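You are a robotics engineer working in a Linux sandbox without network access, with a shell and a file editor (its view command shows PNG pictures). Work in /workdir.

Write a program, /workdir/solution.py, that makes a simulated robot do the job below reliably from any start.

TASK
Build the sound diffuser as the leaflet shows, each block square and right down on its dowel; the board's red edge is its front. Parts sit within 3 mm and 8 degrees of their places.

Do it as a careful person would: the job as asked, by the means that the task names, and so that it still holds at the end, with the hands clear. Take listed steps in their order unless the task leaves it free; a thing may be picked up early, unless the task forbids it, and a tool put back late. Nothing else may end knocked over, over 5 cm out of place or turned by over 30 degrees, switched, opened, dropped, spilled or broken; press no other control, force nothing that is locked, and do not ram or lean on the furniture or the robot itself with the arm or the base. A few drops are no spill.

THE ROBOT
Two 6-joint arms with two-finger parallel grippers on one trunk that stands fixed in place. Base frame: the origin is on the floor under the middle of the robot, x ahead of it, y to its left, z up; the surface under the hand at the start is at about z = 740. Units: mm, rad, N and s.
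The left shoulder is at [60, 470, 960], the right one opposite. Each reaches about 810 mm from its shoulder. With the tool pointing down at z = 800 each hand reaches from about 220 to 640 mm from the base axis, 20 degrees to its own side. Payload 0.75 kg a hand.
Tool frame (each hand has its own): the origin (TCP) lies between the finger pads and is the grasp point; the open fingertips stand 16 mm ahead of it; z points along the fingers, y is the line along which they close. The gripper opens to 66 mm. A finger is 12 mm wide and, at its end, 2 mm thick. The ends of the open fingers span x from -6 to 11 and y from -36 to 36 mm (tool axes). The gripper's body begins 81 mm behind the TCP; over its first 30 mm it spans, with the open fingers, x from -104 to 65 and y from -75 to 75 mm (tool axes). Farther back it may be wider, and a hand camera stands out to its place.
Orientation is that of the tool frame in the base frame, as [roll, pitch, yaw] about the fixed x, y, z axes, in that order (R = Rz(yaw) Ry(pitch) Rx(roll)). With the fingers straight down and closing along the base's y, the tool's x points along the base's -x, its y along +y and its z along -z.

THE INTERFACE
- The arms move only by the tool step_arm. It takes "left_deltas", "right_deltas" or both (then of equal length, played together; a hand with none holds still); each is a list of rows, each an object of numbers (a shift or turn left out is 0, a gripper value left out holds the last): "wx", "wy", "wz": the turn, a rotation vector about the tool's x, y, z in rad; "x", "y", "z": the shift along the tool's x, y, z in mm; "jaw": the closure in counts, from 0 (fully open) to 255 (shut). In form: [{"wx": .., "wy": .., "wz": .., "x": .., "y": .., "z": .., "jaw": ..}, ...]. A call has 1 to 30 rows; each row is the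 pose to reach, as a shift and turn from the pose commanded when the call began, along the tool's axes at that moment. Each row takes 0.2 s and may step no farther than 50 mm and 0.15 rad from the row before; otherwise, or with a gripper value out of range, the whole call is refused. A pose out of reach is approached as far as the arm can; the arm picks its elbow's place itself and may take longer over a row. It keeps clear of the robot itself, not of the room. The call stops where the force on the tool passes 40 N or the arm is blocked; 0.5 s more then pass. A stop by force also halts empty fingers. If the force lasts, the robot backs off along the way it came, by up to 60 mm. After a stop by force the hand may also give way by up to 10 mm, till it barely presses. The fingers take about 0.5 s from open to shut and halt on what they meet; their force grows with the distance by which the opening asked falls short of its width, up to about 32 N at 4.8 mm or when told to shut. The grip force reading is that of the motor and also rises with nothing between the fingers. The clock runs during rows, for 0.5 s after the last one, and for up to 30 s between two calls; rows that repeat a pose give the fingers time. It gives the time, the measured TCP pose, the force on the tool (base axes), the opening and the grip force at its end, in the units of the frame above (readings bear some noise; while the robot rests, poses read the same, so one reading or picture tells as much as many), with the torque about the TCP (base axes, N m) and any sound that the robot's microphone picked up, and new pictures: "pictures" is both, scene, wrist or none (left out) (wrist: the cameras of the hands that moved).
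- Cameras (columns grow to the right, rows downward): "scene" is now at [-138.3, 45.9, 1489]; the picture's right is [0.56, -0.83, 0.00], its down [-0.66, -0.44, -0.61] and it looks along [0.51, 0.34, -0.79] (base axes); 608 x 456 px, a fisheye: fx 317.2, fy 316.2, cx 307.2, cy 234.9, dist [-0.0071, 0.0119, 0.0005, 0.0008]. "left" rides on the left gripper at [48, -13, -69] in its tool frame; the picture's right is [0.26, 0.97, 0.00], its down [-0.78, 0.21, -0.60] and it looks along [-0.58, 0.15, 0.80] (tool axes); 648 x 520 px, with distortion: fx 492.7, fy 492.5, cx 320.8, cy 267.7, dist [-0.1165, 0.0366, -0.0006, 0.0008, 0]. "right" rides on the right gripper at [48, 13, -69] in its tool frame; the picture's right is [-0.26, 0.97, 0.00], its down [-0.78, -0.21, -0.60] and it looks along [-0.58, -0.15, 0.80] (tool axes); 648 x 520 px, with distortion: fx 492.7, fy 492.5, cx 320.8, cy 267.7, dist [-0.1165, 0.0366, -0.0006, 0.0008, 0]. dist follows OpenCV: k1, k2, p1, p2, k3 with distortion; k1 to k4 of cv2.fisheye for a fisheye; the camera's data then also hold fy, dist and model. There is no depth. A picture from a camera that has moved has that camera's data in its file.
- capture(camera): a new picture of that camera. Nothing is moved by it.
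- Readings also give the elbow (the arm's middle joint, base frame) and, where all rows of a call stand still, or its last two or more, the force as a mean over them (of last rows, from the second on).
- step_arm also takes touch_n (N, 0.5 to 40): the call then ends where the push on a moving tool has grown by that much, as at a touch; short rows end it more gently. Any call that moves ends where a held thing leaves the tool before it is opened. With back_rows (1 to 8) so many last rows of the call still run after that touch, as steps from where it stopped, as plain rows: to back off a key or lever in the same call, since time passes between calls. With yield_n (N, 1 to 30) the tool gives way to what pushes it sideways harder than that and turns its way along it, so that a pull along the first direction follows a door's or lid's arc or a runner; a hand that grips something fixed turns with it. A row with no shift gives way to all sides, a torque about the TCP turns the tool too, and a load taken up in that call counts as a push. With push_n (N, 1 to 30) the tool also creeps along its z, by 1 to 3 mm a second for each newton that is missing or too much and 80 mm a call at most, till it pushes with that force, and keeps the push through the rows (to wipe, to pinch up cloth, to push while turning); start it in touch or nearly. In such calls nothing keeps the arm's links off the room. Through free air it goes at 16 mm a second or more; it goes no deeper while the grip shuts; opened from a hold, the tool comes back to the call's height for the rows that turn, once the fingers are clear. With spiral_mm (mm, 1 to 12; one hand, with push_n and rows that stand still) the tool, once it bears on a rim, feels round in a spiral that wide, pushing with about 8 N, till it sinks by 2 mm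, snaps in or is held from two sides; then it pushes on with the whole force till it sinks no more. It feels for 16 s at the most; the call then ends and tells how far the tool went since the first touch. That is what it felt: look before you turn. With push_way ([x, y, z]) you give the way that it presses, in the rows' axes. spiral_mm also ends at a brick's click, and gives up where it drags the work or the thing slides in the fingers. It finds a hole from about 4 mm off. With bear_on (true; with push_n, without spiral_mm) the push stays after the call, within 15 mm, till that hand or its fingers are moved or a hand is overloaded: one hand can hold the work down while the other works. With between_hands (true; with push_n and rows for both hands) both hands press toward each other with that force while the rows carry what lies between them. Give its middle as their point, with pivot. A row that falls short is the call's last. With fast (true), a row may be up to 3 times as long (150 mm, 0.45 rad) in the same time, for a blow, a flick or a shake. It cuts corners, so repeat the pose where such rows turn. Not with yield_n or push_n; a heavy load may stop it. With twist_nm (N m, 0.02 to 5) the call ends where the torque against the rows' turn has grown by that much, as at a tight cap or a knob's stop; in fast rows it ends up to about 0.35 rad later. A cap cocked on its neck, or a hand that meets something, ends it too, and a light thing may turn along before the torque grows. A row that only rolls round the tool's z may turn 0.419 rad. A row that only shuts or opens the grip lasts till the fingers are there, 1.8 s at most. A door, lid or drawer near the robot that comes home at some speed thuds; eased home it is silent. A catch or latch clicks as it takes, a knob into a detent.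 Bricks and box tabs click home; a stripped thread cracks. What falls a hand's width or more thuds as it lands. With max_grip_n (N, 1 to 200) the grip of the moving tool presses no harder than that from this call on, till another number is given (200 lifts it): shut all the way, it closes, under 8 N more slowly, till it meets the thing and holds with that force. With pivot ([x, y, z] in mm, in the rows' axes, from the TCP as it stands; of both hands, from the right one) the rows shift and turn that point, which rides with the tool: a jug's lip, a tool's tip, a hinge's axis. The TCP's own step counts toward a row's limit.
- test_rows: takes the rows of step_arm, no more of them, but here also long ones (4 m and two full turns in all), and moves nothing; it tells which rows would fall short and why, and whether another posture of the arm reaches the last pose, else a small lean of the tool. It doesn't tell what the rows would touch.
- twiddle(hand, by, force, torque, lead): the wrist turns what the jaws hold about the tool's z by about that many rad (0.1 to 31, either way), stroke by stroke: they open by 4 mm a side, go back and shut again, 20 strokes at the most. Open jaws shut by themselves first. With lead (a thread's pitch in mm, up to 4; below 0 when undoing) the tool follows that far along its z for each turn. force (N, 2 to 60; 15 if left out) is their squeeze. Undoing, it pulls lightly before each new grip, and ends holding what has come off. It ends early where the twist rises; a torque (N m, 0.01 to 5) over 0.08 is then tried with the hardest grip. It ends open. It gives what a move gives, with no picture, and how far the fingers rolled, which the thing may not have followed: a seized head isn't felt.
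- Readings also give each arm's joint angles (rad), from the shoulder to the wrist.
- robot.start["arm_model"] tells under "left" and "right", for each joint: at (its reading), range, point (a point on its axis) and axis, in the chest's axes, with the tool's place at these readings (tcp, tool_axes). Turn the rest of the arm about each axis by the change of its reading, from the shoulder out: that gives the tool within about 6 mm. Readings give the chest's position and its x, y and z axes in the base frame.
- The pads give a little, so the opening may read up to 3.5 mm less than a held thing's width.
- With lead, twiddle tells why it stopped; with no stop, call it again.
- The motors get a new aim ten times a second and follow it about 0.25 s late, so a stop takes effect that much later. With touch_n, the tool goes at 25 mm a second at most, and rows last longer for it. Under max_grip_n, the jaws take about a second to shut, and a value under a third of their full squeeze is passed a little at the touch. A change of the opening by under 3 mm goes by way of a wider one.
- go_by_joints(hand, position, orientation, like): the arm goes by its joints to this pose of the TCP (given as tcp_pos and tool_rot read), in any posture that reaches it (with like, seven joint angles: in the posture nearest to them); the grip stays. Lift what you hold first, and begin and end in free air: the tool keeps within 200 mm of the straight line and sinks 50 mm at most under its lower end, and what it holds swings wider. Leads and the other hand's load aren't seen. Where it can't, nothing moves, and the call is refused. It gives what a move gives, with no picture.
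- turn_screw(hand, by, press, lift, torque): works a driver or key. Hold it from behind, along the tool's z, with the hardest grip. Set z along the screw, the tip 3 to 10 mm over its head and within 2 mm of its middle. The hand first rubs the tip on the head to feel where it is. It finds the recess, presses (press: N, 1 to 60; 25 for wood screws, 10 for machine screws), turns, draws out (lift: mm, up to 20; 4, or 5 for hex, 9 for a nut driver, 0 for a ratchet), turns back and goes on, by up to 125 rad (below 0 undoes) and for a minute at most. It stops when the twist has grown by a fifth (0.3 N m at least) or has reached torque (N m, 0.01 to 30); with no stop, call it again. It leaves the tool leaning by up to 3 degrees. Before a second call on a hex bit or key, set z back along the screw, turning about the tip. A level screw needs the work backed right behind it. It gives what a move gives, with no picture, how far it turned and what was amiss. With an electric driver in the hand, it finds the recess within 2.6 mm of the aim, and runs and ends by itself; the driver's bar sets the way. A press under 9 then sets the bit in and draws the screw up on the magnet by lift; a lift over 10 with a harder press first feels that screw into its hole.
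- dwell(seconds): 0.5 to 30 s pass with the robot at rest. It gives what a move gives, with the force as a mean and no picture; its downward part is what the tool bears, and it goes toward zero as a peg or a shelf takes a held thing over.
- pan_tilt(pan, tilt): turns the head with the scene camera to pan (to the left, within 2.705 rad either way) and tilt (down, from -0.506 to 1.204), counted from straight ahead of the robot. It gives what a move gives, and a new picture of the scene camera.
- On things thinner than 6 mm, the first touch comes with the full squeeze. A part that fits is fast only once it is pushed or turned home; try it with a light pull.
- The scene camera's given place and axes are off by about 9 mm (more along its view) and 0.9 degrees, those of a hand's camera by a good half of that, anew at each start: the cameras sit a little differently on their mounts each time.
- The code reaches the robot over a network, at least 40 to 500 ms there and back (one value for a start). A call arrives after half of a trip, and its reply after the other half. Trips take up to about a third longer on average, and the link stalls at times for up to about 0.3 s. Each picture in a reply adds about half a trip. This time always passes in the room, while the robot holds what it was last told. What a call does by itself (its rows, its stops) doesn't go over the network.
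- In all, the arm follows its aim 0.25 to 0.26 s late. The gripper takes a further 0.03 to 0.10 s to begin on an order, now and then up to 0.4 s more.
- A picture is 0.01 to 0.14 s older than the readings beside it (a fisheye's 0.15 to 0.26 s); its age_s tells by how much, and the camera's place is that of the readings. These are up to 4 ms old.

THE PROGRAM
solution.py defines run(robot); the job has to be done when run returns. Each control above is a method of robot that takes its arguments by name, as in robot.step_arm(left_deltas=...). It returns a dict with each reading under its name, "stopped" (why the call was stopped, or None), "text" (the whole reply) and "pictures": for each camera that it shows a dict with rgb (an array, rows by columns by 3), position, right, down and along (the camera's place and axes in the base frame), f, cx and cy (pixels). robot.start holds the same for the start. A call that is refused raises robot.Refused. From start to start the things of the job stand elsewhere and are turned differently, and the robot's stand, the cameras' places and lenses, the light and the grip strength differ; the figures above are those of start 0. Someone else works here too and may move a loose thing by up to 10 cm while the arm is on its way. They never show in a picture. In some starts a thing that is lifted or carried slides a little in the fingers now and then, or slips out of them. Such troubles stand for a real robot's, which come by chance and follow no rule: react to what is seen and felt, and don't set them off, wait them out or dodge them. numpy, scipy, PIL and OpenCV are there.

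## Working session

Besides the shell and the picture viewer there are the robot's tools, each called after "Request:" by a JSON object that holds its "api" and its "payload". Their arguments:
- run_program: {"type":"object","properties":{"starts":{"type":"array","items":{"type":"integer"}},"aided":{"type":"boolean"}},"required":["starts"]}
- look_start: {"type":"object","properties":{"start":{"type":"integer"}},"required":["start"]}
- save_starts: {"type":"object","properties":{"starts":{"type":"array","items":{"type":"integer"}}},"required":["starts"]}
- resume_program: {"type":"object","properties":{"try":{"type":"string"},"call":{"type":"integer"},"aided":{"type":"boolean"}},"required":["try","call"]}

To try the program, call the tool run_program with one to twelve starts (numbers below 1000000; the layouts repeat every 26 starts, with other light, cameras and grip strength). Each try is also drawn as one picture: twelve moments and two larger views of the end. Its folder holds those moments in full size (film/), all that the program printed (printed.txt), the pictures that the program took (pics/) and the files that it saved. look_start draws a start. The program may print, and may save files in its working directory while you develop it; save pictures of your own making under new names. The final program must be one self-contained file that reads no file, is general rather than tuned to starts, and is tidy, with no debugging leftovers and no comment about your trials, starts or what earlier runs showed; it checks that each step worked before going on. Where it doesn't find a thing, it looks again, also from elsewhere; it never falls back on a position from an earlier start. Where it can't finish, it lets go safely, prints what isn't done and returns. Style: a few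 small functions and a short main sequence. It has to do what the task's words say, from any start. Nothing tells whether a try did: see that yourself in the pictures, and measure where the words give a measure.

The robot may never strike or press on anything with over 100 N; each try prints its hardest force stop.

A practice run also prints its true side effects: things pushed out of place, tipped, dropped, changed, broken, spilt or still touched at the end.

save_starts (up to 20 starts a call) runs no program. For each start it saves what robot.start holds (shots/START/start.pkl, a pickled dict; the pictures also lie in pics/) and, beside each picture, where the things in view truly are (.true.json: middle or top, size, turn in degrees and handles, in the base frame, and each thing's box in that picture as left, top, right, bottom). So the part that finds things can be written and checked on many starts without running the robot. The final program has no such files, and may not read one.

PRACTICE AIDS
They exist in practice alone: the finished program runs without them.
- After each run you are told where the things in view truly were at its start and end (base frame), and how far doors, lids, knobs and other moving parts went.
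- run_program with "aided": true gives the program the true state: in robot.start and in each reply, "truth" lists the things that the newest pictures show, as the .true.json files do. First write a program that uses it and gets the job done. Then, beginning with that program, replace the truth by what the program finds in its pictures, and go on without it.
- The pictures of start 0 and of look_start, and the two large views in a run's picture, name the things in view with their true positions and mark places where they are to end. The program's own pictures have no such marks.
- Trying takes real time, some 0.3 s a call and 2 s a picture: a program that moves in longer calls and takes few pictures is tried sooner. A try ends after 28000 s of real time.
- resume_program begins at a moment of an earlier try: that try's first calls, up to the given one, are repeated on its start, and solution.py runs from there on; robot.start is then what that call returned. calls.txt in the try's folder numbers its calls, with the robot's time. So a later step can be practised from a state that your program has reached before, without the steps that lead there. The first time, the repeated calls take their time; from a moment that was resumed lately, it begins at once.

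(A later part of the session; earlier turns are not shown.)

```bash
cd /workdir && cat src/a_geo.py src/b_arm.py
```

```text
"""Builds the sound diffuser: fifteen blocks, the shortest first, each onto its dowel.

Both arms first calibrate themselves on the board's dowels. The left hand sets all blocks; one
that it cannot take where it stands is first moved to a better spot. Poses are 4 x 4 matrices.
"""
import collections
import contextlib
import copy
import functools
import itertools
import operator

import cv2
import numpy as np
from numpy.linalg import inv, norm
from scipy import ndimage
from scipy.optimize import least_squares
from scipy.spatial import ConvexHull
from scipy.spatial.distance import cdist
from scipy.spatial.transform import Rotation

DEG = np.pi / 180
UP = np.array([0.0, 0.0, 1.0])
TABLE = 740.0

# The leaflet: its steps in order, and its view from above with the red edge below the last row.
HEIGHT = {"cream": 25.0, "orange": 50.0, "teal": 75.0, "brown": 100.0}
LEAFLET = (("brown", "orange", "teal", "cream"),
           ("cream", "teal", "brown", "orange"),
           ("teal", "brown", "cream", "teal"),
           (None, "cream", "orange", "brown"))
SIDE, ROUNDING, PITCH = 38.0, 1.0, 40.0
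BOARD_SIZE, DOWEL_LENGTH, DOWEL_RADIUS = (180.0, 180.0, 18.0), 12.0, 4.0
CELLS = [(kind, np.array([(j - 1.5) * PITCH, (1.5 - i) * PITCH, BOARD_SIZE[2]]))
         for i, row in enumerate(LEAFLET) for j, kind in enumerate(row) if kind]
DOWEL_HEADS = np.array([place + [0, 0, DOWEL_LENGTH - 0.6] for _, place in CELLS])


class Trouble(Exception):
    """A step did not go as planned."""


# ---------------------------------------------------------------- geometry

def shift(x=0.0, y=0.0, z=0.0):
    pose = np.eye(4)
    pose[:3, 3] = x, y, z
    return pose


def turn(axis, angle):
    i, j = {"x": (1, 2), "y": (2, 0), "z": (0, 1)}[axis]
    pose = np.eye(4)
    pose[i, i] = pose[j, j] = np.cos(angle)
    pose[j, i] = np.sin(angle)
    pose[i, j] = -pose[j, i]
    return pose


def carry(pose, points):
    return np.asarray(points, float) @ pose[:3, :3].T + pose[:3, 3]


def nudge(pose, step):
    """The pose shifted by step[:3] and turned about its own origin by the vector step[3:6]."""
    moved = shift(*step[:3]) @ pose
    moved[:3, :3] = Rotation.from_rotvec(step[3:6]).as_matrix() @ pose[:3, :3]
    return moved


def gap(start, end):
    """The step that nudges start to end."""
    return np.r_[end[:3, 3] - start[:3, 3],
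                 Rotation.from_matrix(end[:3, :3] @ start[:3, :3].T).as_rotvec()]


def unit(vectors):
    return vectors / np.maximum(norm(vectors, axis=-1, keepdims=True), 1e-9)


def heading(vector):
    return np.arctan2(vector[1], vector[0])


def wrap(angle, period=2 * np.pi):
    return (angle + period / 2) % period - period / 2


def lattice(xs, ys, zs):
    return np.stack(np.meshgrid(xs, ys, zs, indexing="ij"), -1).astype(float)


class Box:
    """A block, the board or an obstacle. Its origin is the middle of its foot."""

    def __init__(self, kind, pose, size=None):
        self.kind, self.pose = kind, pose
        self.half = np.array(size or (SIDE, SIDE, HEIGHT[kind])) / 2

    @property
    def frame(self):
        return self.pose @ shift(z=self.half[2])

    @property
    def middle(self):
        return self.pose[:3, 3] + self.half[2] * self.pose[:3, 2]

    @property
    def top(self):
        return self.middle[2] + abs(self.pose[2, :3]) @ self.half

    @property
    def bottom(self):
        return 2 * self.middle[2] - self.top

    @property
    def upright(self):
        return self.pose[2, 2] > 0.99

    def distance(self, points):
        beyond = np.maximum(abs((points - self.middle) @ self.pose[:3, :3]) - self.half, 0)
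        return np.sqrt(beyond ** 2 @ np.ones(3))

    def surface(self):
        return carry(self.frame, lattice(*[(-1, 0, 1)] * 3).reshape(-1, 3) * self.half)

    def outline(self, eye):
        """Points on the outline as seen from the eye, with its direction and outward normal."""
        eye = (eye - self.middle) @ self.pose[:3, :3]
        found, spacing = [], min(norm(eye) / 60, 4)
        for axis, signs in itertools.product(np.eye(3), itertools.product((1, -1), repeat=2)):
            corner = np.insert(signs, axis.argmax(), 0)
            if np.sum(corner * eye > self.half) == 1:
                core, end = corner * (self.half - ROUNDING), self.half @ axis - 2 - spacing / 2
                across = np.cross(axis, unit(core - eye))
                normal = unit(across) * np.sign(across @ corner)
                found += [(core + ROUNDING * normal + along * axis, axis, normal)
                          for along in np.linspace(-end, end, int(2 * end * norm(across) / spacing) + 2)]
        points, ways, normals = np.swapaxes(np.reshape(found, (-1, 3, 3)) @ self.pose[:3, :3].T, 0, 1)
        return points + self.middle, ways, normals

    def hides(self, eye, points, margin=0.0):
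        start = (eye - self.middle) @ self.pose[:3, :3]
        ray = (points - eye) @ self.pose[:3, :3] + 1e-9
        a, b = (-self.half - margin - start) / ray, (self.half + margin - start) / ray
        enter, leave = np.minimum(a, b).max(-1), np.maximum(a, b).min(-1)
        return (enter < leave) & (enter < 1) & (leave > 0)


class Dowel(Box):
    """The bare dowel of a seat. It has the colour of the cream blocks."""

    def __init__(self, seat):
        super().__init__("cream", seat.pose, (2 * DOWEL_RADIUS, 2 * DOWEL_RADIUS, DOWEL_LENGTH))

    def outline(self, eye):
        angles = heading(self.middle - eye) + np.r_[-90, -90, 90, 90, -80:81:20] * DEG
        outward = np.c_[np.cos(angles), np.sin(angles), 0 * angles]
        heights = np.r_[4, 8, 4, 8, [DOWEL_LENGTH - ROUNDING] * 9]
        cores = self.pose[:3, 3] + (DOWEL_RADIUS - ROUNDING) * outward + np.outer(heights, UP)
        ways = np.vstack([[UP] * 4, np.cross(outward[4:], UP)])
        normals = unit(np.cross(ways, cores - eye))
        normals *= np.sign((normals * outward).sum(1, keepdims=True))
        return cores + ROUNDING * normals, ways, normals


def distances(points, things):
    return np.array([thing.distance(points) for thing in things])


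def inset(ground, points):
    """How far the points lie inside the hull of the ground."""
    sides = ConvexHull(ground).equations
    return -(points[..., :2] @ sides[:, :2].T + sides[:, 2]).max(-1)


# ---------------------------------------------------------------- arms

UPPER_ARM, FOREARM, HAND, REACH = (60.0, 0.0, 300.0), 300.0, 200.0, 601.5
JOINT_RANGE = np.array([[-0.05, -1.7, 0.3, -2.8, 0.15, -2.8], [2.0, 1.205, 3.0, 2.8, 2.12, 2.8]])
# How far the joints trail their command: for each N m of weight, and by friction.
DROOP = np.array([0, 3.5, 1.0, 10.0, 4.0, 0]) / 1000
FRICTION = np.array([2.5, 18.5, 5.5, 2, 3.5, 2.5]) / 1000
RUN_UP = np.array([6, 20, 17, 14, 19, 10]) / 1000
PINCH = shift(3.5, 0, 14)
WIDE_OPEN = 66.0
# A finger's outline for shut jaws: outer edge, tip, inner edge.
FINGER_EDGES = np.array([[(14.63, 15.0, -15), (8.31, 2.39, 15.45)],
                         [(7.5, -0.31, 15.45), (-0.4, -0.31, 15.45)],
                         [(-1.32, -0.31, 15.45), (-18.25, 4.25, -33.3)]])
# Balls that fill the upper arm, the two halves of the forearm and the hand's body, by link.
BALL = 21.0
BALLS = {1: lattice([0, 30], [-25, 0, 25], [250, 275, 300]),
         2: lattice([0], [-28, 0, 28], np.arange(0, 200, 25)),
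         3: lattice([0], [-20, 0, 20], np.arange(-100, 1, 25)),
         6: np.array([(-88, 0, -120), (0, 58, -95), (0, -58, -95), (48, 0, -80), (-45, 0, -180)])}
# Spread of an arm's errors: camera mount, joint zeros, sag under load, footing.
ERROR_SPREAD = np.r_[[6] * 3, [0.5 * DEG] * 3, [2 * DEG] * 6, [0.3 * DEG] * 4, 3, 3, 3, [0.5 * DEG] * 3]


def pointing(yaw, tilt):
    """Fingers down, then tilted outward along the heading yaw."""
    return turn("z", yaw) @ turn("y", np.pi - tilt)


def finger_edges(width):
    return np.array([(FINGER_EDGES + [0, width / 2, 0]) * [1, side, 1] for side in (1, -1)])


class Chain:
    """The kinematics of one arm, with what is known of its errors."""

    def __init__(self, name):
        self.name, self.sign = name, {"left": -1, "right": 1}[name]
        self.shoulder = np.array([60.0, -470.0 * self.sign, 960.0])
        self.errors, self.grey = np.zeros(len(ERROR_SPREAD)), None
        self.lamp, self.lamp_margin = None, 48.0
        along = unit(np.array([-0.5765, -0.1527 * self.sign, 0.8027]))
        right = unit(np.cross(along, [0, 0, 1]))
        self.bracket = shift(47.8, 12.66 * self.sign, -69.2)
        self.bracket[:3, :3] = np.c_[right, np.cross(along, right), along]

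    @property
    def mount(self):
        return nudge(self.bracket, self.errors)

    @property
    def footing(self):
        return nudge(shift(*self.shoulder), self.errors[16:]) @ shift(*-self.shoulder)

    def links(self, joints):
        """The frames of the six joints and of the tool."""
        offsets = (self.shoulder, (), UPPER_ARM, (0, 0, FOREARM), (), ())
        frames = [np.eye(4)]
        for offset, axis, angle in zip(offsets, "zyyzyz", joints):
            angle *= self.sign if axis == "z" else 1
            frames.append(frames[-1] @ shift(*offset) @ turn(axis, angle))
        return frames[1:] + [frames[-1] @ shift(z=HAND)]

    def forward(self, joints):
        return self.links(joints)[-1]

    def jacobian(self, links, point):
        axes = np.array([link[:3, 2] * self.sign if axis == "z" else link[:3, 1]
                         for link, axis in zip(links, "zyyzyz")])
        return np.c_[np.cross(axes, point - np.array(links)[:6, :3, 3]), axes].T

    def wrist(self, pose):
        return carry(inv(self.footing) @ pose, (0, 0, -HAND)) - self.shoulder

    def inverse(self, pose):
        wrist, upper = self.wrist(pose), norm(UPPER_ARM)
        crook = np.arctan2(UPPER_ARM[0], UPPER_ARM[2])
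        span = min(norm(wrist), REACH + 1)
        bend = np.arccos((span ** 2 - upper ** 2 - FOREARM ** 2) / (2 * upper * FOREARM))
        lift = (np.arctan2(norm(wrist[:2]), wrist[2])
                - np.arctan2(FOREARM * np.sin(bend), upper + FOREARM * np.cos(bend)))
        rest = (turn("z", heading(wrist)) @ turn("y", lift + bend)).T @ inv(self.footing) @ pose
        return np.array([self.sign * heading(wrist), lift - crook, bend + crook,
                         self.sign * heading(rest[:2, 2]), np.arccos(np.clip(rest[2, 2], -1, 1)),
                         self.sign * np.arctan2(rest[2, 1], -rest[2, 0])])

    def lamp_gap(self, joints):
        """How far the arm stays from the lamp."""
        if self.lamp is None or joints[0] > 1.1:
            return np.inf
        links = self.links(joints)
        middles = np.vstack([carry(links[k], balls.reshape(-1, 3)) for k, balls in BALLS.items()])
        return cdist(middles, self.lamp).min() - BALL

    def reaches(self, pose, spare=0.0):
        if norm(self.wrist(pose)) > REACH - spare:
            return False
        joints, (low, high) = self.inverse(pose), JOINT_RANGE + self.errors[6:12]
        return np.all((joints > low) & (joints < high)) and self.lamp_gap(joints) > self.lamp_margin

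    def leaned(self, pose):
        """The pose, leaned as far as it takes to reach it and to keep the arm off the lamp."""
        for _ in range(60):
            way = pose[:3, 3] - self.shoulder
            if norm(self.wrist(pose)) <= REACH:
                if self.lamp_gap(self.inverse(pose)) > self.lamp_margin - 6:
                    break
                way = np.array([-way[1], way[0], 0])
            pose = nudge(pose, np.r_[0, 0, 0, unit(np.cross(pose[:3, 2], way)) * DEG])
        return pose

    def cleared(self, joints, spare, height=0.0):
        """The joints, kept in range, with the tool above the height and the arm swung away from the lamp."""
        joints = np.clip(joints, *JOINT_RANGE + self.errors[6:12] + [[-0.03], [0.03]])
        while self.forward(joints)[2, 3] < height and joints[1] > JOINT_RANGE[0, 1]:
            joints[1] -= 0.005
        while self.lamp_gap(joints) < self.lamp_margin + spare:
            joints[0] += 0.01
        return joints

    def weight(self, joints):
        """The torque of the arm's own weight on each joint."""
        links = self.links(joints)
        masses = ((1, 0.8, carry(links[1], (42, 0, 210))), (2, 0.75, carry(links[2], (0, 0, 180))),
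                  (4, 0.75, carry(links[5], (-8, 0, 85))))
        return sum(-0.0098 * mass * self.jacobian(links, middle)[2] * (np.arange(6) <= last)
                   for last, mass, middle in masses)

    def misreading(self, joints):
        """How far the joints truly stand from their readings."""
        return self.errors[6:12] + np.r_[0, self.errors[12:16], 0] * self.weight(joints)

    def corrected(self, read_pose, joints):
        """Where the tool truly is at these readings."""
        true = self.forward(joints + self.misreading(joints))
        return self.footing @ true @ inv(self.forward(joints)) @ read_pose

    def posture(self, pose):
        """The joints that bring the tool to this pose, or as near to it as is safe."""
        return self.cleared(self.inverse(self.leaned(pose)), -8)


class Arm(Chain):
    """One arm with its gripper and its camera."""

    def __init__(self, robot, name):
        super().__init__(name)
        self.robot, self.reply = robot, robot.start
        self.rest = shift(220, -280 * self.sign, 1000) @ pointing(0.6 * self.sign, 0)
        self.order = self.goal = self.joints = self.load = None
        self.way, self.trim = np.zeros(6), np.zeros(6)

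    def read(self, what):
        return np.array(self.reply[f"{self.name}_{what}"], float)

    def readings(self):
        pose = shift(*self.read("tcp_pos"))
        pose[:3, :3] = Rotation.from_euler("xyz", self.read("tool_rot")).as_matrix()
        return pose, np.delete(self.read("joint angles"), 2)

    @property
    def pose(self):
        return self.corrected(*self.readings())

    def restart(self, pose):
        """Goes to a pose in free air by an absolute command, on which later rows build."""
        joints = self.posture(pose)
        order = joints - self.misreading(joints) - DROOP * self.weight(joints)
        target = self.forward(order)
        self.heed(self.robot.go_by_joints(
            hand=self.name, position=target[:3, 3].tolist(), like=np.insert(order, 2, 0).tolist(),
            orientation=Rotation.from_matrix(target[:3, :3]).as_euler("xyz").tolist()))
        self.order, self.goal, self.joints, self.trim = order, pose, joints, np.zeros(6)

    def heed(self, reply):
        """Takes in the reply to a move. After a stop, the command is where the arm stands."""
        self.reply = reply
        if reply["stopped"] or "out of reach" in reply["text"]:
            self.order = self.joints = self.readings()[1]
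            self.goal = self.pose
            raise Trouble(f"the {self.name} arm: {reply['stopped'] or 'out of reach'}")

    def strides(self, start, end):
        """Joint commands from start to end, each within one row of the last."""
        for count in itertools.count(1):
            orders = np.linspace(start, end, count + 1)
            frames = [self.forward(order) for order in orders]
            steps = np.array([gap(a, b) for a, b in zip(frames, frames[1:])])
            if np.all(norm(steps.reshape(-1, 2, 3), axis=2) < [30, 0.14]):
                return list(orders[1:])

    def send(self, orders, **extra):
        """Plays joint commands as rows."""
        orders = [order for pair in zip([self.order] + orders, orders) for order in self.strides(*pair)]
        for first in range(0, len(orders), 30):
            part, back = orders[first:first + 30], inv(self.forward(self.order))
            rows = [dict(zip(("x", "y", "z", "wx", "wy", "wz"),
                             gap(np.eye(4), back @ self.forward(order)).tolist()), **extra)
                    for order in part]
            self.heed(self.robot.step_arm(**{f"{self.name}_deltas": rows}))
            self.order = part[-1]

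    def drive(self, postures, press=0.0):
        """Moves through the postures, making up for weight and friction, and presses down with so many N."""
        orders, links = [], self.links(postures[-1])
        pressing = -press * self.jacobian(links, (links[-1] @ PINCH)[:3, 3])[2] / 1000
        for joints in postures + postures[-1:]:
            self.way, self.joints = np.clip(self.way + (joints - self.joints) / 0.002, -1, 1), joints
            lead = FRICTION * self.way + DROOP * (pressing - self.weight(joints)) + self.trim
            orders.append(joints - self.misreading(joints) + lead)
        self.send(orders)

    def follow(self, poses, press=0.0):
        self.goal = poses[-1]
        self.drive([self.posture(pose) for pose in poses], press)

    def travel(self, pose, height):
        """Rises to the height, crosses over and comes down to the pose; goes straight if it is over it."""
        if norm(gap(self.goal, pose) / [12, 12, np.inf, 0.2, 0.2, 0.2]) < 1:
            self.follow(line(self.goal, pose))
        else:
            up, down = ([self.posture(each) for each in line(end, shift(z=max(0, height - end[2, 3])) @ end)]
                        for end in (self.goal, pose))
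            across = [self.cleared(each, 6, height) for each in np.linspace(up[-1], down[-1], 12)[1:-1]]
            self.drive(up + across + down[::-1])
        self.goal, self.trim = pose, np.zeros(6)

    def carrying(self, place):
        """The tool's pose that has the load in this place."""
        return place.pose @ inv(self.load.pose)

    def miss(self, pose, tip):
        """How far the point tip of the tool is from where the pose would have it."""
        return carry(self.pose, tip) - carry(pose, tip)

    def settle(self, pose, tip, tolerance):
        """Comes up to the pose as if to sink on from it, again and again, till the tip is in place."""
        self.goal, joints = pose, self.posture(pose)
        run_up = RUN_UP * np.where(self.posture(shift(z=-8) @ pose) - joints < -0.001, -1, 1)
        run_up[1] = RUN_UP[1]
        for attempt in range(16):
            self.drive([joints - part * run_up for part in (1, 1, 0.5, 0)])
            miss = self.miss(pose, tip)
            note("  settle", miss, gap(pose, self.pose)[3:] / DEG)
            if norm(miss / [1, 1, 3]) < tolerance * (1 + attempt / 8 + (attempt / 10) ** 3):
                return
            self.trim -= np.clip(self.inverse(self.pose) - self.inverse(pose), -0.02, 0.02) / (1 + attempt / 2)
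        raise Trouble(f"the {self.name} hand does not come to its place")

    def open(self, width):
        self.send([self.order] * 4, jaw=int(np.interp(width, (0, 38, 50, 66), (255, 110, 60, 0))))

    def look(self):
        self.reply = self.robot.dwell(seconds=0.5)
        picture = self.robot.capture(camera=self.name)["pictures"][self.name]
        return View(self, picture)


def line(start, end):
    step = gap(start, end)
    return [nudge(start, step * part) for part in np.linspace(0, 1, int(norm(step[:3]) / 25) + 2)]
```

```bash
cd /workdir && cat src/c_view.py src/d_find.py
```

```text
# ---------------------------------------------------------------- pictures

WORK_AREA = ((200.0, 790.0), (-270.0, 500.0))
# The lamp's shade: the height of its mouth, and its radius at several depths.
SHADE_HEIGHT, SHADE = 1301.0, ((0, 84), (25, 67), (50, 52), (85, 40), (116, 25))


class Picture:
    """A picture with its lens and the camera's pose."""

    def __init__(self, picture):
        self.lens, self.grey = picture, None
        self.pose = shift(*picture["position"])
        self.pose[:3, :3] = np.c_[picture["right"], picture["down"], picture["along"]]
        self.clear = np.pad(np.ones(np.subtract(self.rgb.shape[:2], 8), np.uint8), 4)

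    @property
    def rgb(self):
        return np.asarray(self.lens["rgb"], np.float32)

    @property
    def eye(self):
        return self.pose[:3, 3]

    def colours(self):
        """For each kind of block, the pixels that have its colour."""
        grey = table_grey([self]) if self.grey is None else self.grey
        red, green, blue = cv2.split(np.log((cv2.GaussianBlur(self.rgb, (0, 0), 1.2) / grey + 0.02)))
        warm, yellow = red - green, green - blue
        masks = {"cream": (yellow > 0.17) & (warm < 0.75 * yellow) & (warm > -0.05),
                 "orange": (warm > 0.48) & (yellow > 0.5 * warm),
                 "teal": warm < -0.22,
                 "brown": (warm > 0.14) & (warm < 0.5) & (abs(yellow - 0.85 * warm) < 0.5 * warm)}
        masks["shadow"] = masks["cream"] & (green < -0.7)
        return {kind: mask.astype(np.uint8) for kind, mask in masks.items()}

    def project(self, points, pose=None):
        local = carry(inv(self.pose if pose is None else pose), points)
        flat = local[..., :2] / np.maximum(local[..., 2:], 1)
        radius, k = norm(flat, axis=-1, keepdims=True) + 1e-9, self.lens["dist"]
        if self.lens["model"] == "fisheye":
            angle = np.arctan(radius)
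            flat = flat / radius * angle * np.polyval(np.r_[k[::-1], 1], angle ** 2)
        else:
            square, skew = np.minimum(radius, 1.5) ** 2, np.array([k[3], k[2]])
            flat = (flat * (np.polyval([k[4], k[1], k[0], 1], square) + 2 * (flat @ skew)[..., None])
                    + square * skew)
        return flat * [self.lens["f"], self.lens["fy"]] + [self.lens["cx"], self.lens["cy"]]

    def at(self, image, points):
        return pixels(image, self.project(points))

    def shows(self, points, boxes=(), margin=1.5):
        seen = self.at(self.clear, points) > 0.99
        for box in boxes:
            seen &= ~box.hides(self.eye, points, margin)
        return seen


class View(Picture):
    """A picture from a hand's camera."""

    def __init__(self, arm, picture):
        super().__init__(picture)
        self.arm, self.readings, self.width = arm, arm.readings(), arm.read("width")
        self.frame, self.load = self.clear, arm.load
        self.locate()

    def locate(self):
        """Places the camera, and masks the fingers and their load, by the arm's calibration."""
        self.pose = self.arm.corrected(*self.readings) @ self.arm.mount
        self.grey, self.clear = self.arm.grey, self.frame.copy()
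        shapes = [[outer[1] + 900 * unit(outer[0] - outer[1]), outer[1], inner[0],
                   inner[0] + 900 * unit(inner[1] - inner[0])]
                  for outer, _, inner in self.project(finger_edges(self.width), self.arm.mount)]
        shapes += [self.project(self.load.surface(), self.arm.mount)] if self.load else []
        for shape in map(cv2.convexHull, map(np.int32, shapes)):
            cv2.fillPoly(self.clear, [shape], 0)
            cv2.polylines(self.clear, [shape], True, 0, 12)


def pixels(image, places):
    """The image's values at pixel places of any shape; zero outside of it."""
    flat = np.clip(places.reshape(-1, 2), -9, 9999).astype(np.float32)
    rows = np.pad(flat, ((0, 512 - len(flat) % 512), (0, 0))).reshape(-1, 512, 2)
    values = cv2.remap(image, rows, None, cv2.INTER_LINEAR).reshape((-1,) + image.shape[2:])
    return values[:len(flat)].reshape(places.shape[:-1] + image.shape[2:])


def plane(z, step):
    return lattice(*(np.arange(*span, step) for span in WORK_AREA), [z])[:, :, 0]


def table_grey(pictures):
    grid = lattice(np.arange(310, 680, 10), np.arange(-70, 390, 10), [TABLE]).reshape(-1, 3)
    rgb = np.vstack([each.at(cv2.blur(each.rgb, (5, 5)), grid[each.shows(grid)]) for each in pictures]) + 1
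    return np.median(rgb / rgb[:, 1:2], axis=0) * np.median(rgb[:, 1])


def along_edges(edges, count):
    """Points spread along each edge, with the edge's direction at each."""
    part = ((np.arange(count) + 0.5) / count)[:, None]
    points = edges[:, None, 0] * (1 - part) + edges[:, None, 1] * part
    return points.reshape(-1, 3), np.repeat(unit(edges[:, 1] - edges[:, 0]), count, 0)


def find_edges(rgb, places, normals, span, mask=None):
    """Seeks an edge along each normal, if given one where the mask ends. Gives offsets and contrasts."""
    offsets = np.arange(-span - 5, span + 5.1, 0.5)
    grid = (places[:, None, None] + offsets[:, None, None] * normals[:, None, None]
            + np.arange(-4, 5)[:, None] * (normals[:, ::-1] * [-1, 1])[:, None, None])
    grid = np.clip(grid, 0, np.subtract(rgb.shape[1::-1], 1))
    profile = pixels(rgb, grid).mean(2)
    slope = (ndimage.gaussian_filter1d(profile, 2, axis=1, order=1)
             / (ndimage.gaussian_filter1d(profile, 12, axis=1) + 6))
    shade = slope.mean(2)
    contrast = 7 * np.sqrt(shade ** 2 + 4 * ((slope - shade[..., None]) ** 2).sum(2))
    peaks = (contrast == ndimage.maximum_filter1d(contrast, 3, axis=1)) & (abs(offsets) <= span)
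    if mask is not None:
        window = np.r_[[1] * 8, [0] * 13] / 8
        inside, outside = (ndimage.correlate1d(pixels(mask, grid).mean(2), each, mode="nearest")
                           for each in (window, window[::-1]))
        peaks &= inside - outside * (contrast < 0.25) > 0.55
    best = np.maximum((contrast * peaks / (1 + (offsets / span) ** 2)).argmax(1), 1)
    rows = np.arange(len(best))
    before, here, after = (contrast[rows, best + k] for k in (-1, 0, 1))
    fine = np.clip((before - after) / np.minimum(before - 2 * here + after, -1e-9), -1, 1) / 4
    return offsets[best] + fine, here * peaks[rows, best]


def dowel_heads(picture, guesses, span):
    """Centres each guess on a bright disc within span. Gives the points and which were found."""
    bright = picture.rgb @ np.float32([0.6, 1, -0.6]) + 6
    ticks = np.arange(-span - 7, span + 7.1, 0.5)
    patch = lattice(ticks, ticks, [0])[:, :, 0]
    values = ndimage.gaussian_filter(picture.at(bright, guesses[:, None, None] + patch), (0, 4, 4))
    values *= norm(patch, axis=2) <= span
    points = guesses + patch.reshape(-1, 3)[values.reshape(len(guesses), -1).argmax(1)]
    patch = patch[norm(patch, axis=2) < 7]
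    radius = norm(patch, axis=1)
    for _ in range(3):
        values = picture.at(bright, points[:, None] + patch)
        values /= np.maximum(np.median(values[:, radius < 2], axis=1, keepdims=True), 1)
        weights = np.clip((values - 0.55) / 0.15, 0, 1) * (radius < 5.5)
        points = points + weights @ patch / np.maximum(weights.sum(1, keepdims=True), 1)
    area = weights.sum(1) / 4
    return points, (area > 28) & (area < 64)


def find_board(picture):
    """The board's pose and its dowels' heads, by the dowels' pattern and the red edge, or None."""
    grid = plane(TABLE + DOWEL_HEADS[0, 2], 2)
    bright = np.log(picture.at(picture.rgb @ np.float32([0.6, 1, -0.6]), grid).clip(0) + 12)
    ring = abs(np.hypot(*np.mgrid[-5:6, -5:6]) - 4.5) < 0.5
    spots = ndimage.gaussian_filter(bright, 0.8) - ndimage.percentile_filter(bright, 85, footprint=ring)
    heads = grid[(spots == ndimage.maximum_filter(spots, 9)) & (spots > 0.15) & picture.shows(grid)]
    strip = lattice(np.arange(-70, 71, 20), np.arange(-95, -74, 2), [BOARD_SIZE[2]])[:, :, 0]
    best, most = None, 8
    for a, b in itertools.permutations(heads, 2):
        if abs(norm(b - a) - 2 * PITCH) > 9:
            continue
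        for dowel in DOWEL_HEADS[[0, 1, 4, 5, 8, 9, 12]]:
            pose = shift(*a) @ turn("z", heading(b - a)) @ shift(*-dowel)
            apart = norm(carry(pose, DOWEL_HEADS)[:, None] - heads, axis=2)
            score = np.clip(1 - (apart.min(1) / 14) ** 2, 0, 1).sum()
            if score > most:
                rgb = picture.at(picture.rgb, carry(pose, strip)) + 5
                if np.sum((rgb[..., 0] / rgb[..., 1]).max(1) > 1.6) >= 4:
                    best, most = (pose, heads[apart.argmin(1)], apart.min(1) < 12), score
    return best


def find_lamp(picture, slack):
    """Points on and left of the lamp over the left elbow, or None. Its height may look off by slack."""
    angles = np.arange(0, 360, 7.5) * DEG
    rings = [carry(turn("y", -7.5 * DEG), np.c_[0 * angles + depth, radius * np.cos(angles), radius * np.sin(angles)])
             for depth, radius in SHADE]
    slope = np.sqrt(ndimage.gaussian_gradient_magnitude(np.log(picture.rgb[..., 2] + 10), picture.lens["f"] / 230))
    middle, yaw = np.array([300.0, 410.0, SHADE_HEIGHT]), 43 * DEG
    for step, count in ((4, 28), (1, 8)):
        ticks, tries = np.arange(-count, count + 1) * step, []
        places = middle + lattice(ticks, ticks, ticks[abs(ticks) <= slack]).reshape(-1, 1, 3)
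        for way in yaw + np.arange(-5, 6) * step * DEG:
            scores = picture.at(slope, places + carry(turn("z", way), rings[0][::min(step, 2)])).mean(1)
            tries.append((scores.max(), places[scores.argmax(), 0], way))
        score, middle, yaw = max(tries, key=operator.itemgetter(0))
    note("lamp", middle, round(yaw / DEG, 1), round(score, 2))
    pole = lattice([150], [-50], np.arange(-500, 20, 10)).reshape(-1, 3)
    lamp = carry(shift(*middle[:2], SHADE_HEIGHT) @ turn("z", yaw), np.vstack(rings + [pole])[::2])
    return np.vstack([lamp + [0, left, 0] for left in (0, 40, 80)]) if score > 0.25 else None


# ---------------------------------------------------------------- calibration

def sight_board(view):
    """The camera's pose in the board's frame, if nearly all dowels are in the picture."""
    found = find_board(view)
    if found is None or found[2].sum() < 13:
        return None
    heads, good = dowel_heads(view, found[1], 2)
    good &= found[2]
    if good.sum() < 10:
        return None
    guess, seen = inv(found[0]) @ view.pose, view.project(heads[good])
    fit = least_squares(lambda step: (view.project(DOWEL_HEADS[good], nudge(guess, step)) - seen).ravel(),
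                        np.zeros(6), loss="soft_l1", f_scale=0.2, x_scale=[1] * 3 + [0.003] * 3)
    return nudge(guess, fit.x) if np.median(abs(fit.fun)) < 0.3 else None


def sight_fingers(views):
    """Finds the open fingers, which stay put from view to view. Gives a measure of a mount's misfit."""
    view, rgb = views[0], np.mean([view.rgb for view in views], axis=0)
    points, ways = along_edges(finger_edges(WIDE_OPEN).reshape(-1, 2, 3), 10)
    slope = ndimage.gaussian_gradient_magnitude(np.log(rgb.sum(2) + 20), 3)
    ticks = np.arange(-18, 18.1, 1.2)
    shifts = lattice(ticks, ticks, ticks).reshape(-1, 1, 3)
    score = np.sqrt(pixels(slope, view.project(points - shifts, view.arm.bracket))).sum(1)
    mount = shift(*shifts[score.argmax(), 0]) @ view.arm.bracket

    def misfit(trial):
        return ((view.project(points, trial) - places) * normals).sum(1)[good] - offsets[good]

    for span in (10, 5, 3):
        places = view.project(points, mount)
        normals = unit(view.project(points + 0.1 * ways, mount) - places)[:, ::-1] * [-1, 1]
        offsets, contrast = find_edges(rgb, places, normals, span)
        good = (contrast > 0.15) & (pixels(view.frame, places) > 0.99)
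        mount = shift(*least_squares(lambda step: misfit(shift(*step) @ mount), np.zeros(3),
                                     loss="soft_l1").x) @ mount
    return misfit


def calibrate(arms, views, board_pose):
    """Fits both arms' errors and the board's pose to the views. Gives the board."""
    sights = [(view, sight) for view in views if (sight := sight_board(view)) is not None]
    if any(sum(view.arm is arm for view, _ in sights) < 4 for arm in arms):
        raise Trouble("the board shows in too few pictures")
    fingers = [sight_fingers([view for view in views if view.arm is arm]) for arm in arms]
    spread = np.r_[np.tile(ERROR_SPREAD, len(arms)), 50, 50, 0.2]
    heads = shift(z=DOWEL_HEADS[0, 2])

    def adopt(values):
        for arm, errors in zip(arms, np.split((values * spread)[:-3], len(arms))):
            arm.errors = errors
        x, y, yaw = (values * spread)[-3:]
        return nudge(board_pose, [x, y, 0, 0, 0, yaw])

    def misfit(values):
        board = adopt(values)
        parts = [gap(board @ heads, view.arm.corrected(*view.readings) @ view.arm.mount @ inv(sight) @ heads)
                 / np.repeat([0.3, 0.08 * DEG], 3) for view, sight in sights]
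        return np.concatenate(parts + [measure(arm.mount) for arm, measure in zip(arms, fingers)] + [values])

    fit = least_squares(misfit, np.zeros(len(spread)), loss="soft_l1", f_scale=2.5, max_nfev=25, ftol=1e-4)
    board = Box("board", adopt(fit.x), BOARD_SIZE)
    for view in views:
        view.locate()
    note("calibrated", len(sights), len(views), fit.nfev, np.round(fit.fun[:6 * len(sights)].reshape(-1, 6).std(0), 2), np.round(np.median(abs(fit.fun[6 * len(sights):-len(spread)])), 2), np.round(fit.x, 1), board.middle, heading(board.pose[:, 0]) / DEG)
    if np.median(abs(fit.fun[:6 * len(sights)])) > 2:
        adopt(0 * fit.x)
        raise Trouble("the pictures of the board do not agree")
    return board


def viewpoints(arm, point, rolls, distances, swings=(0,)):
    """Tool poses from which the point shows between the fingertips, the steepest first."""
    slant = np.arctan2(*(arm.bracket - PINCH)[[0, 2], 3] * [1, -1])
    for lean, swing, roll, distance in itertools.product(range(0, 50, 7), swings, rolls, distances):
        sight = pointing(heading(point - arm.shoulder) + swing * DEG, lean * DEG)
        pose = (shift(*point) @ sight @ shift(z=-distance) @ turn("z", -arm.sign * roll * DEG)
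                @ turn("x", -arm.sign * 8 * DEG) @ turn("y", slant) @ inv(PINCH))
        if pose[2, 3] > TABLE + 165 and 240 < pose[0, 3] < 610 and arm.reaches(pose, 3):
            if pose[2, 2] < -0.65 and np.all(abs(arm.inverse(pose)[[3, 5]]) < [1.0, 2.4]):
                yield pose


def varied(arm, poses, count):
    """So many of the poses, with postures as unlike as can be."""
    joints = np.array([arm.inverse(pose) for pose in poses]) * [3, 3, 2, 1, 1.5, 1]
    chosen = [0]
    while len(chosen) < min(count, len(poses)):
        chosen.append(norm(joints[:, None] - joints[chosen], axis=2).min(1).argmax())
    return [poses[k] for k in sorted(chosen, key=lambda k: joints[k, 5])]


# ---------------------------------------------------------------- finding the blocks

# How far a fit may move a thing, in mm and rad.
ON_TABLE = np.array([10, 10, 0.01, 1e-4, 1e-4, 0.3])
CLOSE_BY = np.array([2, 2, 0.5, 1e-4, 1e-4, 0.02])
ON_DOWEL = np.array([0.7, 0.7, 4, 1e-4, 1e-4, 0.05])
ANYHOW = np.array([10, 10, 10, 0.3, 0.3, 0.3])
IN_HAND = np.array([3, 0.3, 3, 0.005, 0.04, 0.005])


def trace(view, box, things, span):
    """Points on the box's visible outline, their normals, and how many mm off the picture has them."""
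    points, ways, normals = box.outline(view.eye)
    seen = view.shows(points, [thing for thing in things if thing is not box])
    points, ways, normals = points[seen], ways[seen], normals[seen]
    places = view.project(points)
    across = unit(view.project(points + 0.1 * ways) - places)[:, ::-1] * [-1, 1]
    scale = ((view.project(points + 0.1 * normals) - places) * across).sum(1) * 10
    reach = max(2, round(span * view.lens["f"] / norm(box.middle - view.eye)))
    offsets, contrast = find_edges(view.rgb, places, across * np.sign(scale)[:, None], reach,
                                   view.colours.get(box.kind))
    offsets /= abs(scale)
    good = (contrast > 0.08) & view.shows(points + offsets[:, None] * normals)
    return points, normals, np.where(good, offsets, np.inf)


def robust_step(rows, offsets, prior, spread, scale):
    """The step that best explains the offsets, held toward the prior; far-off ones count little."""
    good = np.isfinite(offsets)
    rows, offsets, step = rows[good], offsets[good], np.zeros(len(spread))
    for width in (scale, scale / 2, scale / 3, scale / 4):
        weighted = rows.T / (1 + ((offsets - rows @ step) / width) ** 2) ** 2 / (1.2 * width) ** 2
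        step = np.linalg.solve(weighted @ rows + np.diag(spread ** -2.0),
                               weighted @ offsets + prior / spread ** 2)
    return step


def fit(views, boxes, things, spread, spans=(6, 3, 1.5), axes=np.eye(3)):
    """Moves the boxes, all as one, onto their outlines in the views. Tells which points match."""
    guess, axes = boxes[0].frame, np.kron(np.eye(2), axes)
    for span in spans:
        traces = [trace(view, box, things, span) for view in views for box in boxes]
        points, normals, offsets = map(np.concatenate, zip(*traces))
        frame, rows = boxes[0].frame, np.c_[normals, np.cross(points - boxes[0].middle, normals)] @ axes
        step = robust_step(rows, offsets, gap(frame, guess) @ axes, spread, span)
        for box in boxes:
            box.pose = nudge(frame, axes @ step) @ inv(frame) @ box.pose
    return abs(offsets - rows @ step) < 0.6 * span


def share(matches):
    return matches.sum() / max(len(matches), 12)


def refuted(matches):
    return np.sum(~matches) > max(0.55 * len(matches), 15)


def best_views(views, block, things, count=5):
    showing = [view for view in views if view.shows(block.middle, things)]
    return sorted(showing, key=lambda view: unit(block.middle - view.eye)[2])[:count]


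def resting(kind, x, y, yaw, lying):
    pose = shift(x, y, TABLE) @ turn("z", yaw)
    if lying:
        pose = pose @ shift(-HEIGHT[kind] / 2, 0, SIDE / 2) @ turn("y", np.pi / 2)
    return Box(kind, pose)


def likely_blocks(views, kind, lying):
    """Blocks of this kind wherever the views agree on a top face of its colour and size."""
    length, height = (HEIGHT[kind], SIDE) if lying else (SIDE, HEIGHT[kind])
    grid, votes, voters = plane(TABLE + height, 2), 0.0, 0.2
    for view in views:
        top, foot = view.project(grid), view.project(grid - [0, 0, height - 4])
        solid = np.uint8(sum(view.colours.values()) >= view.clear)
        own = pixels(view.colours[kind] & view.clear, top)
        votes = votes + own * (1 - pixels(1 - solid, foot))
        voters = voters + pixels(view.clear, top) * (1 - 0.7 * (pixels(solid, top) > own))
    agreed, scores, yaws = np.float32(votes / voters), [], np.arange(0, 180 if lying else 90, 6) * DEG
    ticks = np.arange(-int(length / 4) - 12, int(length / 4) + 13) * 2
    for yaw in yaws:
        beyond = (abs(carry(turn("z", -yaw), lattice(ticks, ticks, [0])[:, :, 0]))
                  - [length / 2, SIDE / 2, SIDE]).max(2)
        inside, around = beyond < -1, abs(beyond - 4) < 3
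        scores.append(cv2.filter2D(agreed, -1, inside / inside.sum() - around / around.sum()))
    best = np.max(scores, axis=0)
    peaks = (best == ndimage.maximum_filter(best, 17)) & (best > 0.35)
    return [resting(kind, x, y, yaw, lying)
            for (x, y, _), yaw in zip(grid[peaks], yaws[np.argmax(scores, axis=0)[peaks]])]


def seek_board(views, board, riders):
    """The motion of the board after which the tops of the things on it best have their colours."""
    ticks, tries = np.arange(-120, 121, 4), []
    shifts = lattice(ticks, ticks, [0]).reshape(-1, 1, 3)
    for yaw in np.arange(-45, 46, 3) * DEG:
        spin = board.pose @ turn("z", yaw) @ inv(board.pose)
        tops = [carry(spin @ box.frame, lattice((-0.6, 0.6), (-0.6, 0.6), [1]).reshape(-1, 3) * box.half) for box in riders]
        score = sum((view.at(view.colours[box.kind], top + shifts).sum(1)
                     for view in views for box, top in zip(riders, tops)), np.zeros(len(shifts)))
        score = ndimage.gaussian_filter(score.reshape(len(ticks), -1), 1)
        tries.append((score.max(), shift(*shifts[score.argmax(), 0]) @ spin))
    return max(tries, key=operator.itemgetter(0))[1]


def find_tumbled(views, kind, known, ground):
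    """A block of this kind that lies anyhow, on or against other things; or None."""
    corner, step = np.r_[ground.min(0) - 50, TABLE], 6
    grid = lattice(*map(np.arange, corner, np.r_[ground.max(0) + 50, TABLE + 170], [step] * 3))
    likely = sum(view.at(view.colours[kind] & view.clear, grid) for view in views) > 1
    likely[likely] = distances(grid[likely], known).min(0) > 1
    seen = np.array([view.shows(grid[likely], known) for view in views])
    coloured = np.array([view.at(view.colours[kind], grid[likely]) for view in views])
    agreed = np.zeros(likely.shape)
    agreed[likely] = ((seen * coloured).sum(0) / (seen.sum(0) + 0.5)) ** 2
    middle = grid.reshape(-1, 3)[ndimage.gaussian_filter(agreed, 2, mode="constant").argmax()]
    body = lattice((-1, 1), (-1, 1), (-1, 0, 1)).reshape(-1, 3) * (Box(kind, None).half - 3)
    chance, found = np.random.default_rng(0), []
    for _ in range(8):
        frame = shift(*middle)
        for far, wide in ((12, 2.0), (7, 0.4), (4, 0.2), (2, 0.1)):
            steps = chance.normal(0, np.repeat([far, wide], 3), (6000, 6))
            points = Rotation.from_rotvec(steps[:, 3:]).as_matrix() @ frame[:3, :3] @ body.T
            points += (frame[:3, 3] + steps[:, :3] - corner)[..., None]
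            score = ndimage.map_coordinates(agreed, points.swapaxes(0, 1) / step, order=1).sum(1)
            frame = nudge(frame, steps[score.argmax()])
        block = Box(kind, frame @ shift(z=-HEIGHT[kind] / 2))
        if showing := best_views(views, block, known, 8):
            found.append((share(fit(showing, [block], known, ANYHOW, (10, 8, 6, 4, 3, 2))), block))
    note("tumbled", kind, middle, [round(each[0], 2).item() for each in found])
    best, block = max(found, key=operator.itemgetter(0), default=(0, None))
    return block if best > 0.5 else None


def kinds(blocks):
    return collections.Counter(block.kind for block in blocks)


def find_blocks(views, known, wanted):
    """Blocks of the wanted kinds that stand or lie flat on the table, besides the known things."""
    found = []

    def score(block):
        showing = best_views(views, block, known + found)
        if not showing or distances(block.middle, known + found).min() < 10:
            return 0
        return share(fit(showing, [block], known + found, ON_TABLE, (6, 3, 2)))

    likely = [block for kind in wanted for lying in (False, True) for block in likely_blocks(views, kind, lying)]
    for block in sorted(likely, key=score, reverse=True):
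        note("candidate", block.kind, block.upright, block.middle, round(score(block), 2))
        if block.kind in wanted - kinds(found) and score(block) > 0.55:
            found.append(block)
    return found


def is_reversed(views, block, things):
    """Whether the views show the block's hole, a dark spot, at its head rather than at its foot."""
    angles, evidence = np.arange(0, 360, 30) * DEG, 0.0
    rings = np.array([1, 3, 8, 11])[:, None, None] * np.c_[np.cos(angles), np.sin(angles), 0 * angles]
    for view, end in itertools.product(views, (1, -1)):
        points = carry(block.frame, rings + [0, 0, end * block.half[2]])
        facing = end * unit(view.eye - points[0, 0]) @ block.pose[:3, 2]
        if facing > 0.25 and view.shows(points, [thing for thing in things if thing is not block]).all():
            inner, outer = np.median(view.at(view.rgb, points).sum(2).reshape(2, -1), axis=1) + 1
            note("hole", block.kind, block.middle.round(), end, round(facing, 2), round(inner / outer, 2)) if inner / outer < 0.88 else 0
            evidence += end * facing * np.clip(0.75 - inner / outer, -0.2, 0.2)
    return evidence > 0
```

```bash
cd /workdir && cat src/e_plan.py
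```

```text
# ---------------------------------------------------------------- planning

GRIP_DEPTH = 15.0
OPENINGS = np.array([46.0, 52.0, 60.0])
SLANTS = range(0, 55, 6)
FAR = np.repeat([15, 0.2], 3)
Hold = collections.namedtuple("Hold", "cost arm block tool width rise blockers")
Route = collections.namedtuple("Route", "cost holds onward")
NO_ROUTE = Route(np.inf, [], {})
by_cost = operator.attrgetter("cost")


@functools.cache
def hand_points(width):
    """Points on the outside of the fingers, the rail, the two cameras and the wrist."""
    parts = [lattice((-33, -11, 11, 33), np.linspace(-75, 75, 9), (-81, -111)),
             lattice((41, 65), (-26, 0, 26), (-62, -88)),
             lattice((-107, -81, -55), (-22, 0, 22), (-98, -140)),
             lattice((-35, 0, 35), (-35, 0, 35), (-140, -170, -200))]
    for back in (0, 3, 7, 11, 15, 20, 25, 30, 37, 45, 55, 65, 80):
        low, high, inner, outer = (np.interp(back, (0, 30, 65), values) for values in (
            (-1.3, -12, -24), (8.4, 19, 31), (0, 3, 6), (2.7, 15.3, 23)))
        ys = np.outer((1, -1), (width / 2 + inner, width / 2 + outer)).ravel()
        parts.append(lattice(np.linspace(low, high, 5), ys, [15.5 - back]))
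    return np.vstack([part.reshape(-1, 3) for part in parts])


def fences(ground):
    """Boxes for the table, the robot's deck, the leaflets behind the job's ground and the other kit to its right."""
    (near, right), far = ground.min(0), ground[:, 0].max()
    return [Box("table", shift(500, 0, TABLE - 400), (2000, 2000, 400)),
            Box("deck", shift(0, 0, TABLE), (380, 1400, 105)),
            Box("leaflet", shift(far + 10, 0, TABLE) @ turn("y", 24 * DEG) @ shift(50), (100, 1000, 350)),
            *(Box("kit", shift(near + back + 300, right - aside - 200, TABLE), (600, 400, height))
              for back, aside, height in ((30, 17, 50), (-100, 28, 68), (110, 38, 108)))]


def rate_hold(arm, block, tool, things, loose):
    """The hold with its cost, opening and the loose blocks in its way; None where there is no room."""
    if not arm.reaches(tool, 4):
        return None
    body = block.surface()
    tops = [thing.top for thing in things if thing.kind in HEIGHT and thing.distance(body).min() < 10]
    rise = max(max(tops, default=0) - block.bottom, block.top - (tool @ PINCH)[2, 3]) + 12
    if not arm.reaches(shift(z=rise) @ tool, 4):
        return None
    stretched = arm.inverse(shift(z=rise - 8) @ tool)[1] - arm.inverse(shift(z=rise) @ tool)[1] < 0.002
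    skew = np.arccos(min(1, abs(tool[:3, 1] @ block.pose[:3, :3]).max()))
    breadth = (SIDE + 10 * np.sin(skew)) / np.cos(skew)
    points = np.array([hand_points(width) for width in OPENINGS])
    room = (distances(carry(tool, points), things) + 0.03 * (points[..., 2] - 15)).min(-1)
    loaded = np.vstack([points[1], carry(inv(tool), body)])
    for raised in (shift(z=rise + up) @ tool for up in (30, 70)):
        if not arm.reaches(raised):
            room = np.minimum(room, distances(carry(arm.leaned(raised), loaded), things).min(-1)[:, None] - 2)
    in_way = (room < 3.5) & np.array([[thing in loose] for thing in things])
    room = np.minimum(np.where(in_way, np.inf, room).min(0), (OPENINGS - breadth) / 2)
    costs = np.where(room > 2.5, 16 / np.maximum(room - 1, 1) + 8 * in_way.sum(0), np.inf)
    best, joints = costs.argmin(), arm.inverse(tool)
    awkward = (joints[3] / 1.2) ** 2 + (0.3 / joints[4]) ** 2 + (joints[5] / 2.2) ** 2 + 2.5 * stretched
    lopsided = norm(((tool @ PINCH)[:3, 3] - block.middle)[:2]) * block.half[2] / 400
    cost = costs[best] + 6 * (1 + tool[2, 2]) + awkward + lopsided + 20 / arm.lamp_gap(joints)
    blockers = list(itertools.compress(things, in_way[:, best]))
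    return Hold(cost, arm, block, tool, OPENINGS[best], rise, blockers) if cost < np.inf else None


def extend(routes, ends):
    """The cheapest way on from any of the routes to a place that is given by its holds."""
    return min((Route(route.cost + hold.cost + ends[key].cost + 3, route.holds + [hold, ends[key]], ends)
                for route in routes for key, hold in route.onward.items() if key in ends),
               key=by_cost, default=NO_ROUTE)


def grip_depths(block):
    """A block that stands is held by its head, any other also by its middle or its foot."""
    length = HEIGHT[block.kind]
    return [GRIP_DEPTH] if block.upright or length < SIDE else [GRIP_DEPTH, length / 2, length - GRIP_DEPTH]


def cheapest(holds):
    return min((hold.cost for hold in holds.values()), default=np.inf)


class Planner:
    """Plans a move: a hold that takes a block and one that puts it down. Loose blocks may be moved."""

    def __init__(self, arms, things, loose, ground):
        self.arms, self.things, self.loose, self.ground = arms, things, loose, ground

    def without(self, block):
        return Planner(self.arms, [thing for thing in self.things if thing is not block], self.loose, self.ground)

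    def sparing(self, block):
        return Planner(self.arms, self.things, [other for other in self.loose if other is not block], self.ground)

    def around(self, block):
        """What a hand on this block could touch."""
        things = self.things + fences(np.vstack([self.ground, block.surface()[:, :2]]))
        return [thing for thing in things if thing is not block and thing.distance(block.middle) < 210]

    def holds(self, block, arms, slants=range(-180, 180, 6), skews=(0,), depths=(GRIP_DEPTH,)):
        """The best hold on the block for each arm, slant of the fingers and depth below its head."""
        things, best = self.around(block), {}
        for slant, depth, side, skew in itertools.product(slants, depths, range(0, 360, 90), skews):
            pinch = block.pose @ shift(z=HEIGHT[block.kind] - depth) @ pointing((side + skew) * DEG, slant * DEG)
            if pinch[2, 2] > -0.39 or carry(inv(pinch), block.surface())[:, 2].min() < -58:
                continue
            for hold in filter(None, (rate_hold(arm, block, pinch @ inv(PINCH), things, self.loose) for arm in arms)):
                hold, key = hold._replace(cost=hold.cost + abs(skew) / 3), (hold.arm, slant, depth)
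                best[key] = min(hold, best.get(key, hold), key=by_cost)
        return best

    def start(self, block):
        """The holds on a block where it is; askew ones too, if it is hard to reach."""
        holds = self.holds(block, self.arms, depths=grip_depths(block))
        if cheapest(holds) > 7:
            holds = self.holds(block, self.arms, skews=(0, -8, 8, -16, 16, -24, 24), depths=grip_depths(block))
        return Route(0, [], holds)

    def stops(self, block, count, lying=False):
        """Ways to put the block down on free ground, at spots that are handy for both arms."""
        grid = plane(TABLE + 10, 12)
        grid = grid[inset(self.ground, grid) > 22]
        things = self.without(block).things + fences(self.ground)[1:]
        room = distances(grid, things).min(0)
        cost = norm(grid[:, :2] - [370, 60], axis=1) - 4 * room.clip(0, 75) - 3 * inset(self.ground, grid).clip(0, 60)
        spots = []
        for point in grid[room > 40][cost[room > 40].argsort()]:
            if len(spots) < count and all(norm(point - spot) > 45 for spot in spots):
                spots.append(point)
        stops = [resting(block.kind, *spot[:2], heading(spot - self.arms[0].shoulder) + yaw * DEG, lying)
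                 for spot in spots for yaw in (range(0, 360, 45) if lying else (0, -25, 25))]
        return [stop for stop in stops if distances(stop.surface(), things).min() > 10]

    def route(self, block, seats, stopovers):
        """The cheapest route of the block to one of the seats, with so many stops on the table."""
        others = self.without(block)
        routes = [self.start(block) if stopovers else Route(0, [], self.holds(block, self.arms[:1], SLANTS))]
        for remaining in range(stopovers, 0, -1):
            stops = self.stops(block, 5) + (self.stops(block, 3, True) if remaining > 1 or not block.upright else [])
            routes = [extend(routes, others.holds(stop, self.arms, depths=grip_depths(block))) for stop in stops]
        ends = [{key: hold._replace(cost=hold.cost + (key[1] / 20) ** 2)
                 for key, hold in others.holds(seat, self.arms[:1], SLANTS).items()} for seat in seats]
        return min((extend(routes, each) for each in ends), key=by_cost)

    def toward(self, blocks, seats):
        """The next move toward seating one of the blocks, or None."""
        best = NO_ROUTE
        for stopovers, fair in enumerate((16, 60, 80, 100)):
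            best = min([best] + [self.route(block, seats, stopovers) for block in blocks], key=by_cost)
            if best.cost < fair:
                return self.begin(best.holds, [], lambda planner: planner.toward(blocks, seats))
        return None

    def aside(self, block, reserved):
        """The next move toward setting the block down somewhere handy, clear of the reserved holds."""
        start, others, best = self.start(block), self.without(block), NO_ROUTE
        taken = [np.vstack([carry(hold.tool, hand_points(hold.width)), hold.block.surface()]) for hold in reserved]
        for stop in self.stops(block, 8, abs(block.pose[2, 2]) < 0.7):
            if all(stop.distance(points).min() > 12 for points in taken):
                route = extend([start], others.holds(stop, self.arms, depths=grip_depths(block)))
                later = cheapest({key: hold for key, hold in route.onward.items() if key[0] is self.arms[0]})
                best = min(best, route._replace(cost=route.cost + min(later, 30) / 2), key=by_cost)
        return self.begin(best.holds, reserved, lambda planner: planner.aside(block, reserved)) if best.holds else None

    def unload(self, arm):
        """The best hold that puts the arm's load, as it sits, down on the table close by; or None."""
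        held = Box(arm.load.kind, arm.pose @ arm.load.pose)
        below = resting(held.kind, *held.middle[:2], heading(held.pose[:, 0]), False)
        stops = self.stops(held, 8) + self.stops(held, 8, True)
        if inset(self.ground, below.middle) > 10 and distances(below.surface(), self.things).min() > 3:
            stops.append(below)
        stops = [Box(stop.kind, stop.pose @ turn("z", side * DEG)) for side in range(0, 360, 90) for stop in stops]
        holds = filter(None, (rate_hold(arm, stop, arm.carrying(stop), self.around(stop), []) for stop in stops))
        return min(holds, default=None,
                   key=lambda hold: hold.cost - 10 * hold.block.upright + norm(gap(held.pose, hold.block.pose) / FAR))

    def begin(self, holds, reserved, replan):
        """A route's first move, or the move that clears its way."""
        for blocker in [blocker for hold in holds for blocker in hold.blockers][:1]:
            return self.sparing(holds[0].block).aside(blocker, reserved + holds) or replan(self.sparing(blocker))
        return holds[:2]

    def rescue(self, seats):
        """The next move toward fetching a block that would be shut in once the seats are filled."""
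        fixed = [thing for thing in self.things if thing not in self.loose]
        for block in self.loose:
            now, later = (Planner(self.arms, things, [], self.ground) for things in (fixed, fixed + seats))
            cost = cheapest(later.start(block).onward)
            move = cost > 10 and cost > cheapest(now.start(block).onward) + 3 and self.aside(block, [])
            if move:
                return move
        return None

    def moves(self, seats):
        """Moves that go on with the leaflet's present step, the most urgent first."""
        kind = min((seat.kind for seat in seats), key=HEIGHT.get)
        seats = [seat for seat in seats if seat.kind == kind]
        for block in sorted(self.loose, key=lambda block: -block.bottom):
            if block.bottom > TABLE + 5 or abs(block.pose[2, :3]).max() < 0.99:
                yield self.aside(block, [])
        if len(seats) == sum(row.count(kind) for row in LEAFLET):
            yield self.rescue(seats)
        for seat in sorted(seats, key=lambda seat: -norm(seat.middle - self.arms[0].shoulder)):
            yield self.toward([block for block in self.loose if block.kind == kind], [seat])
```

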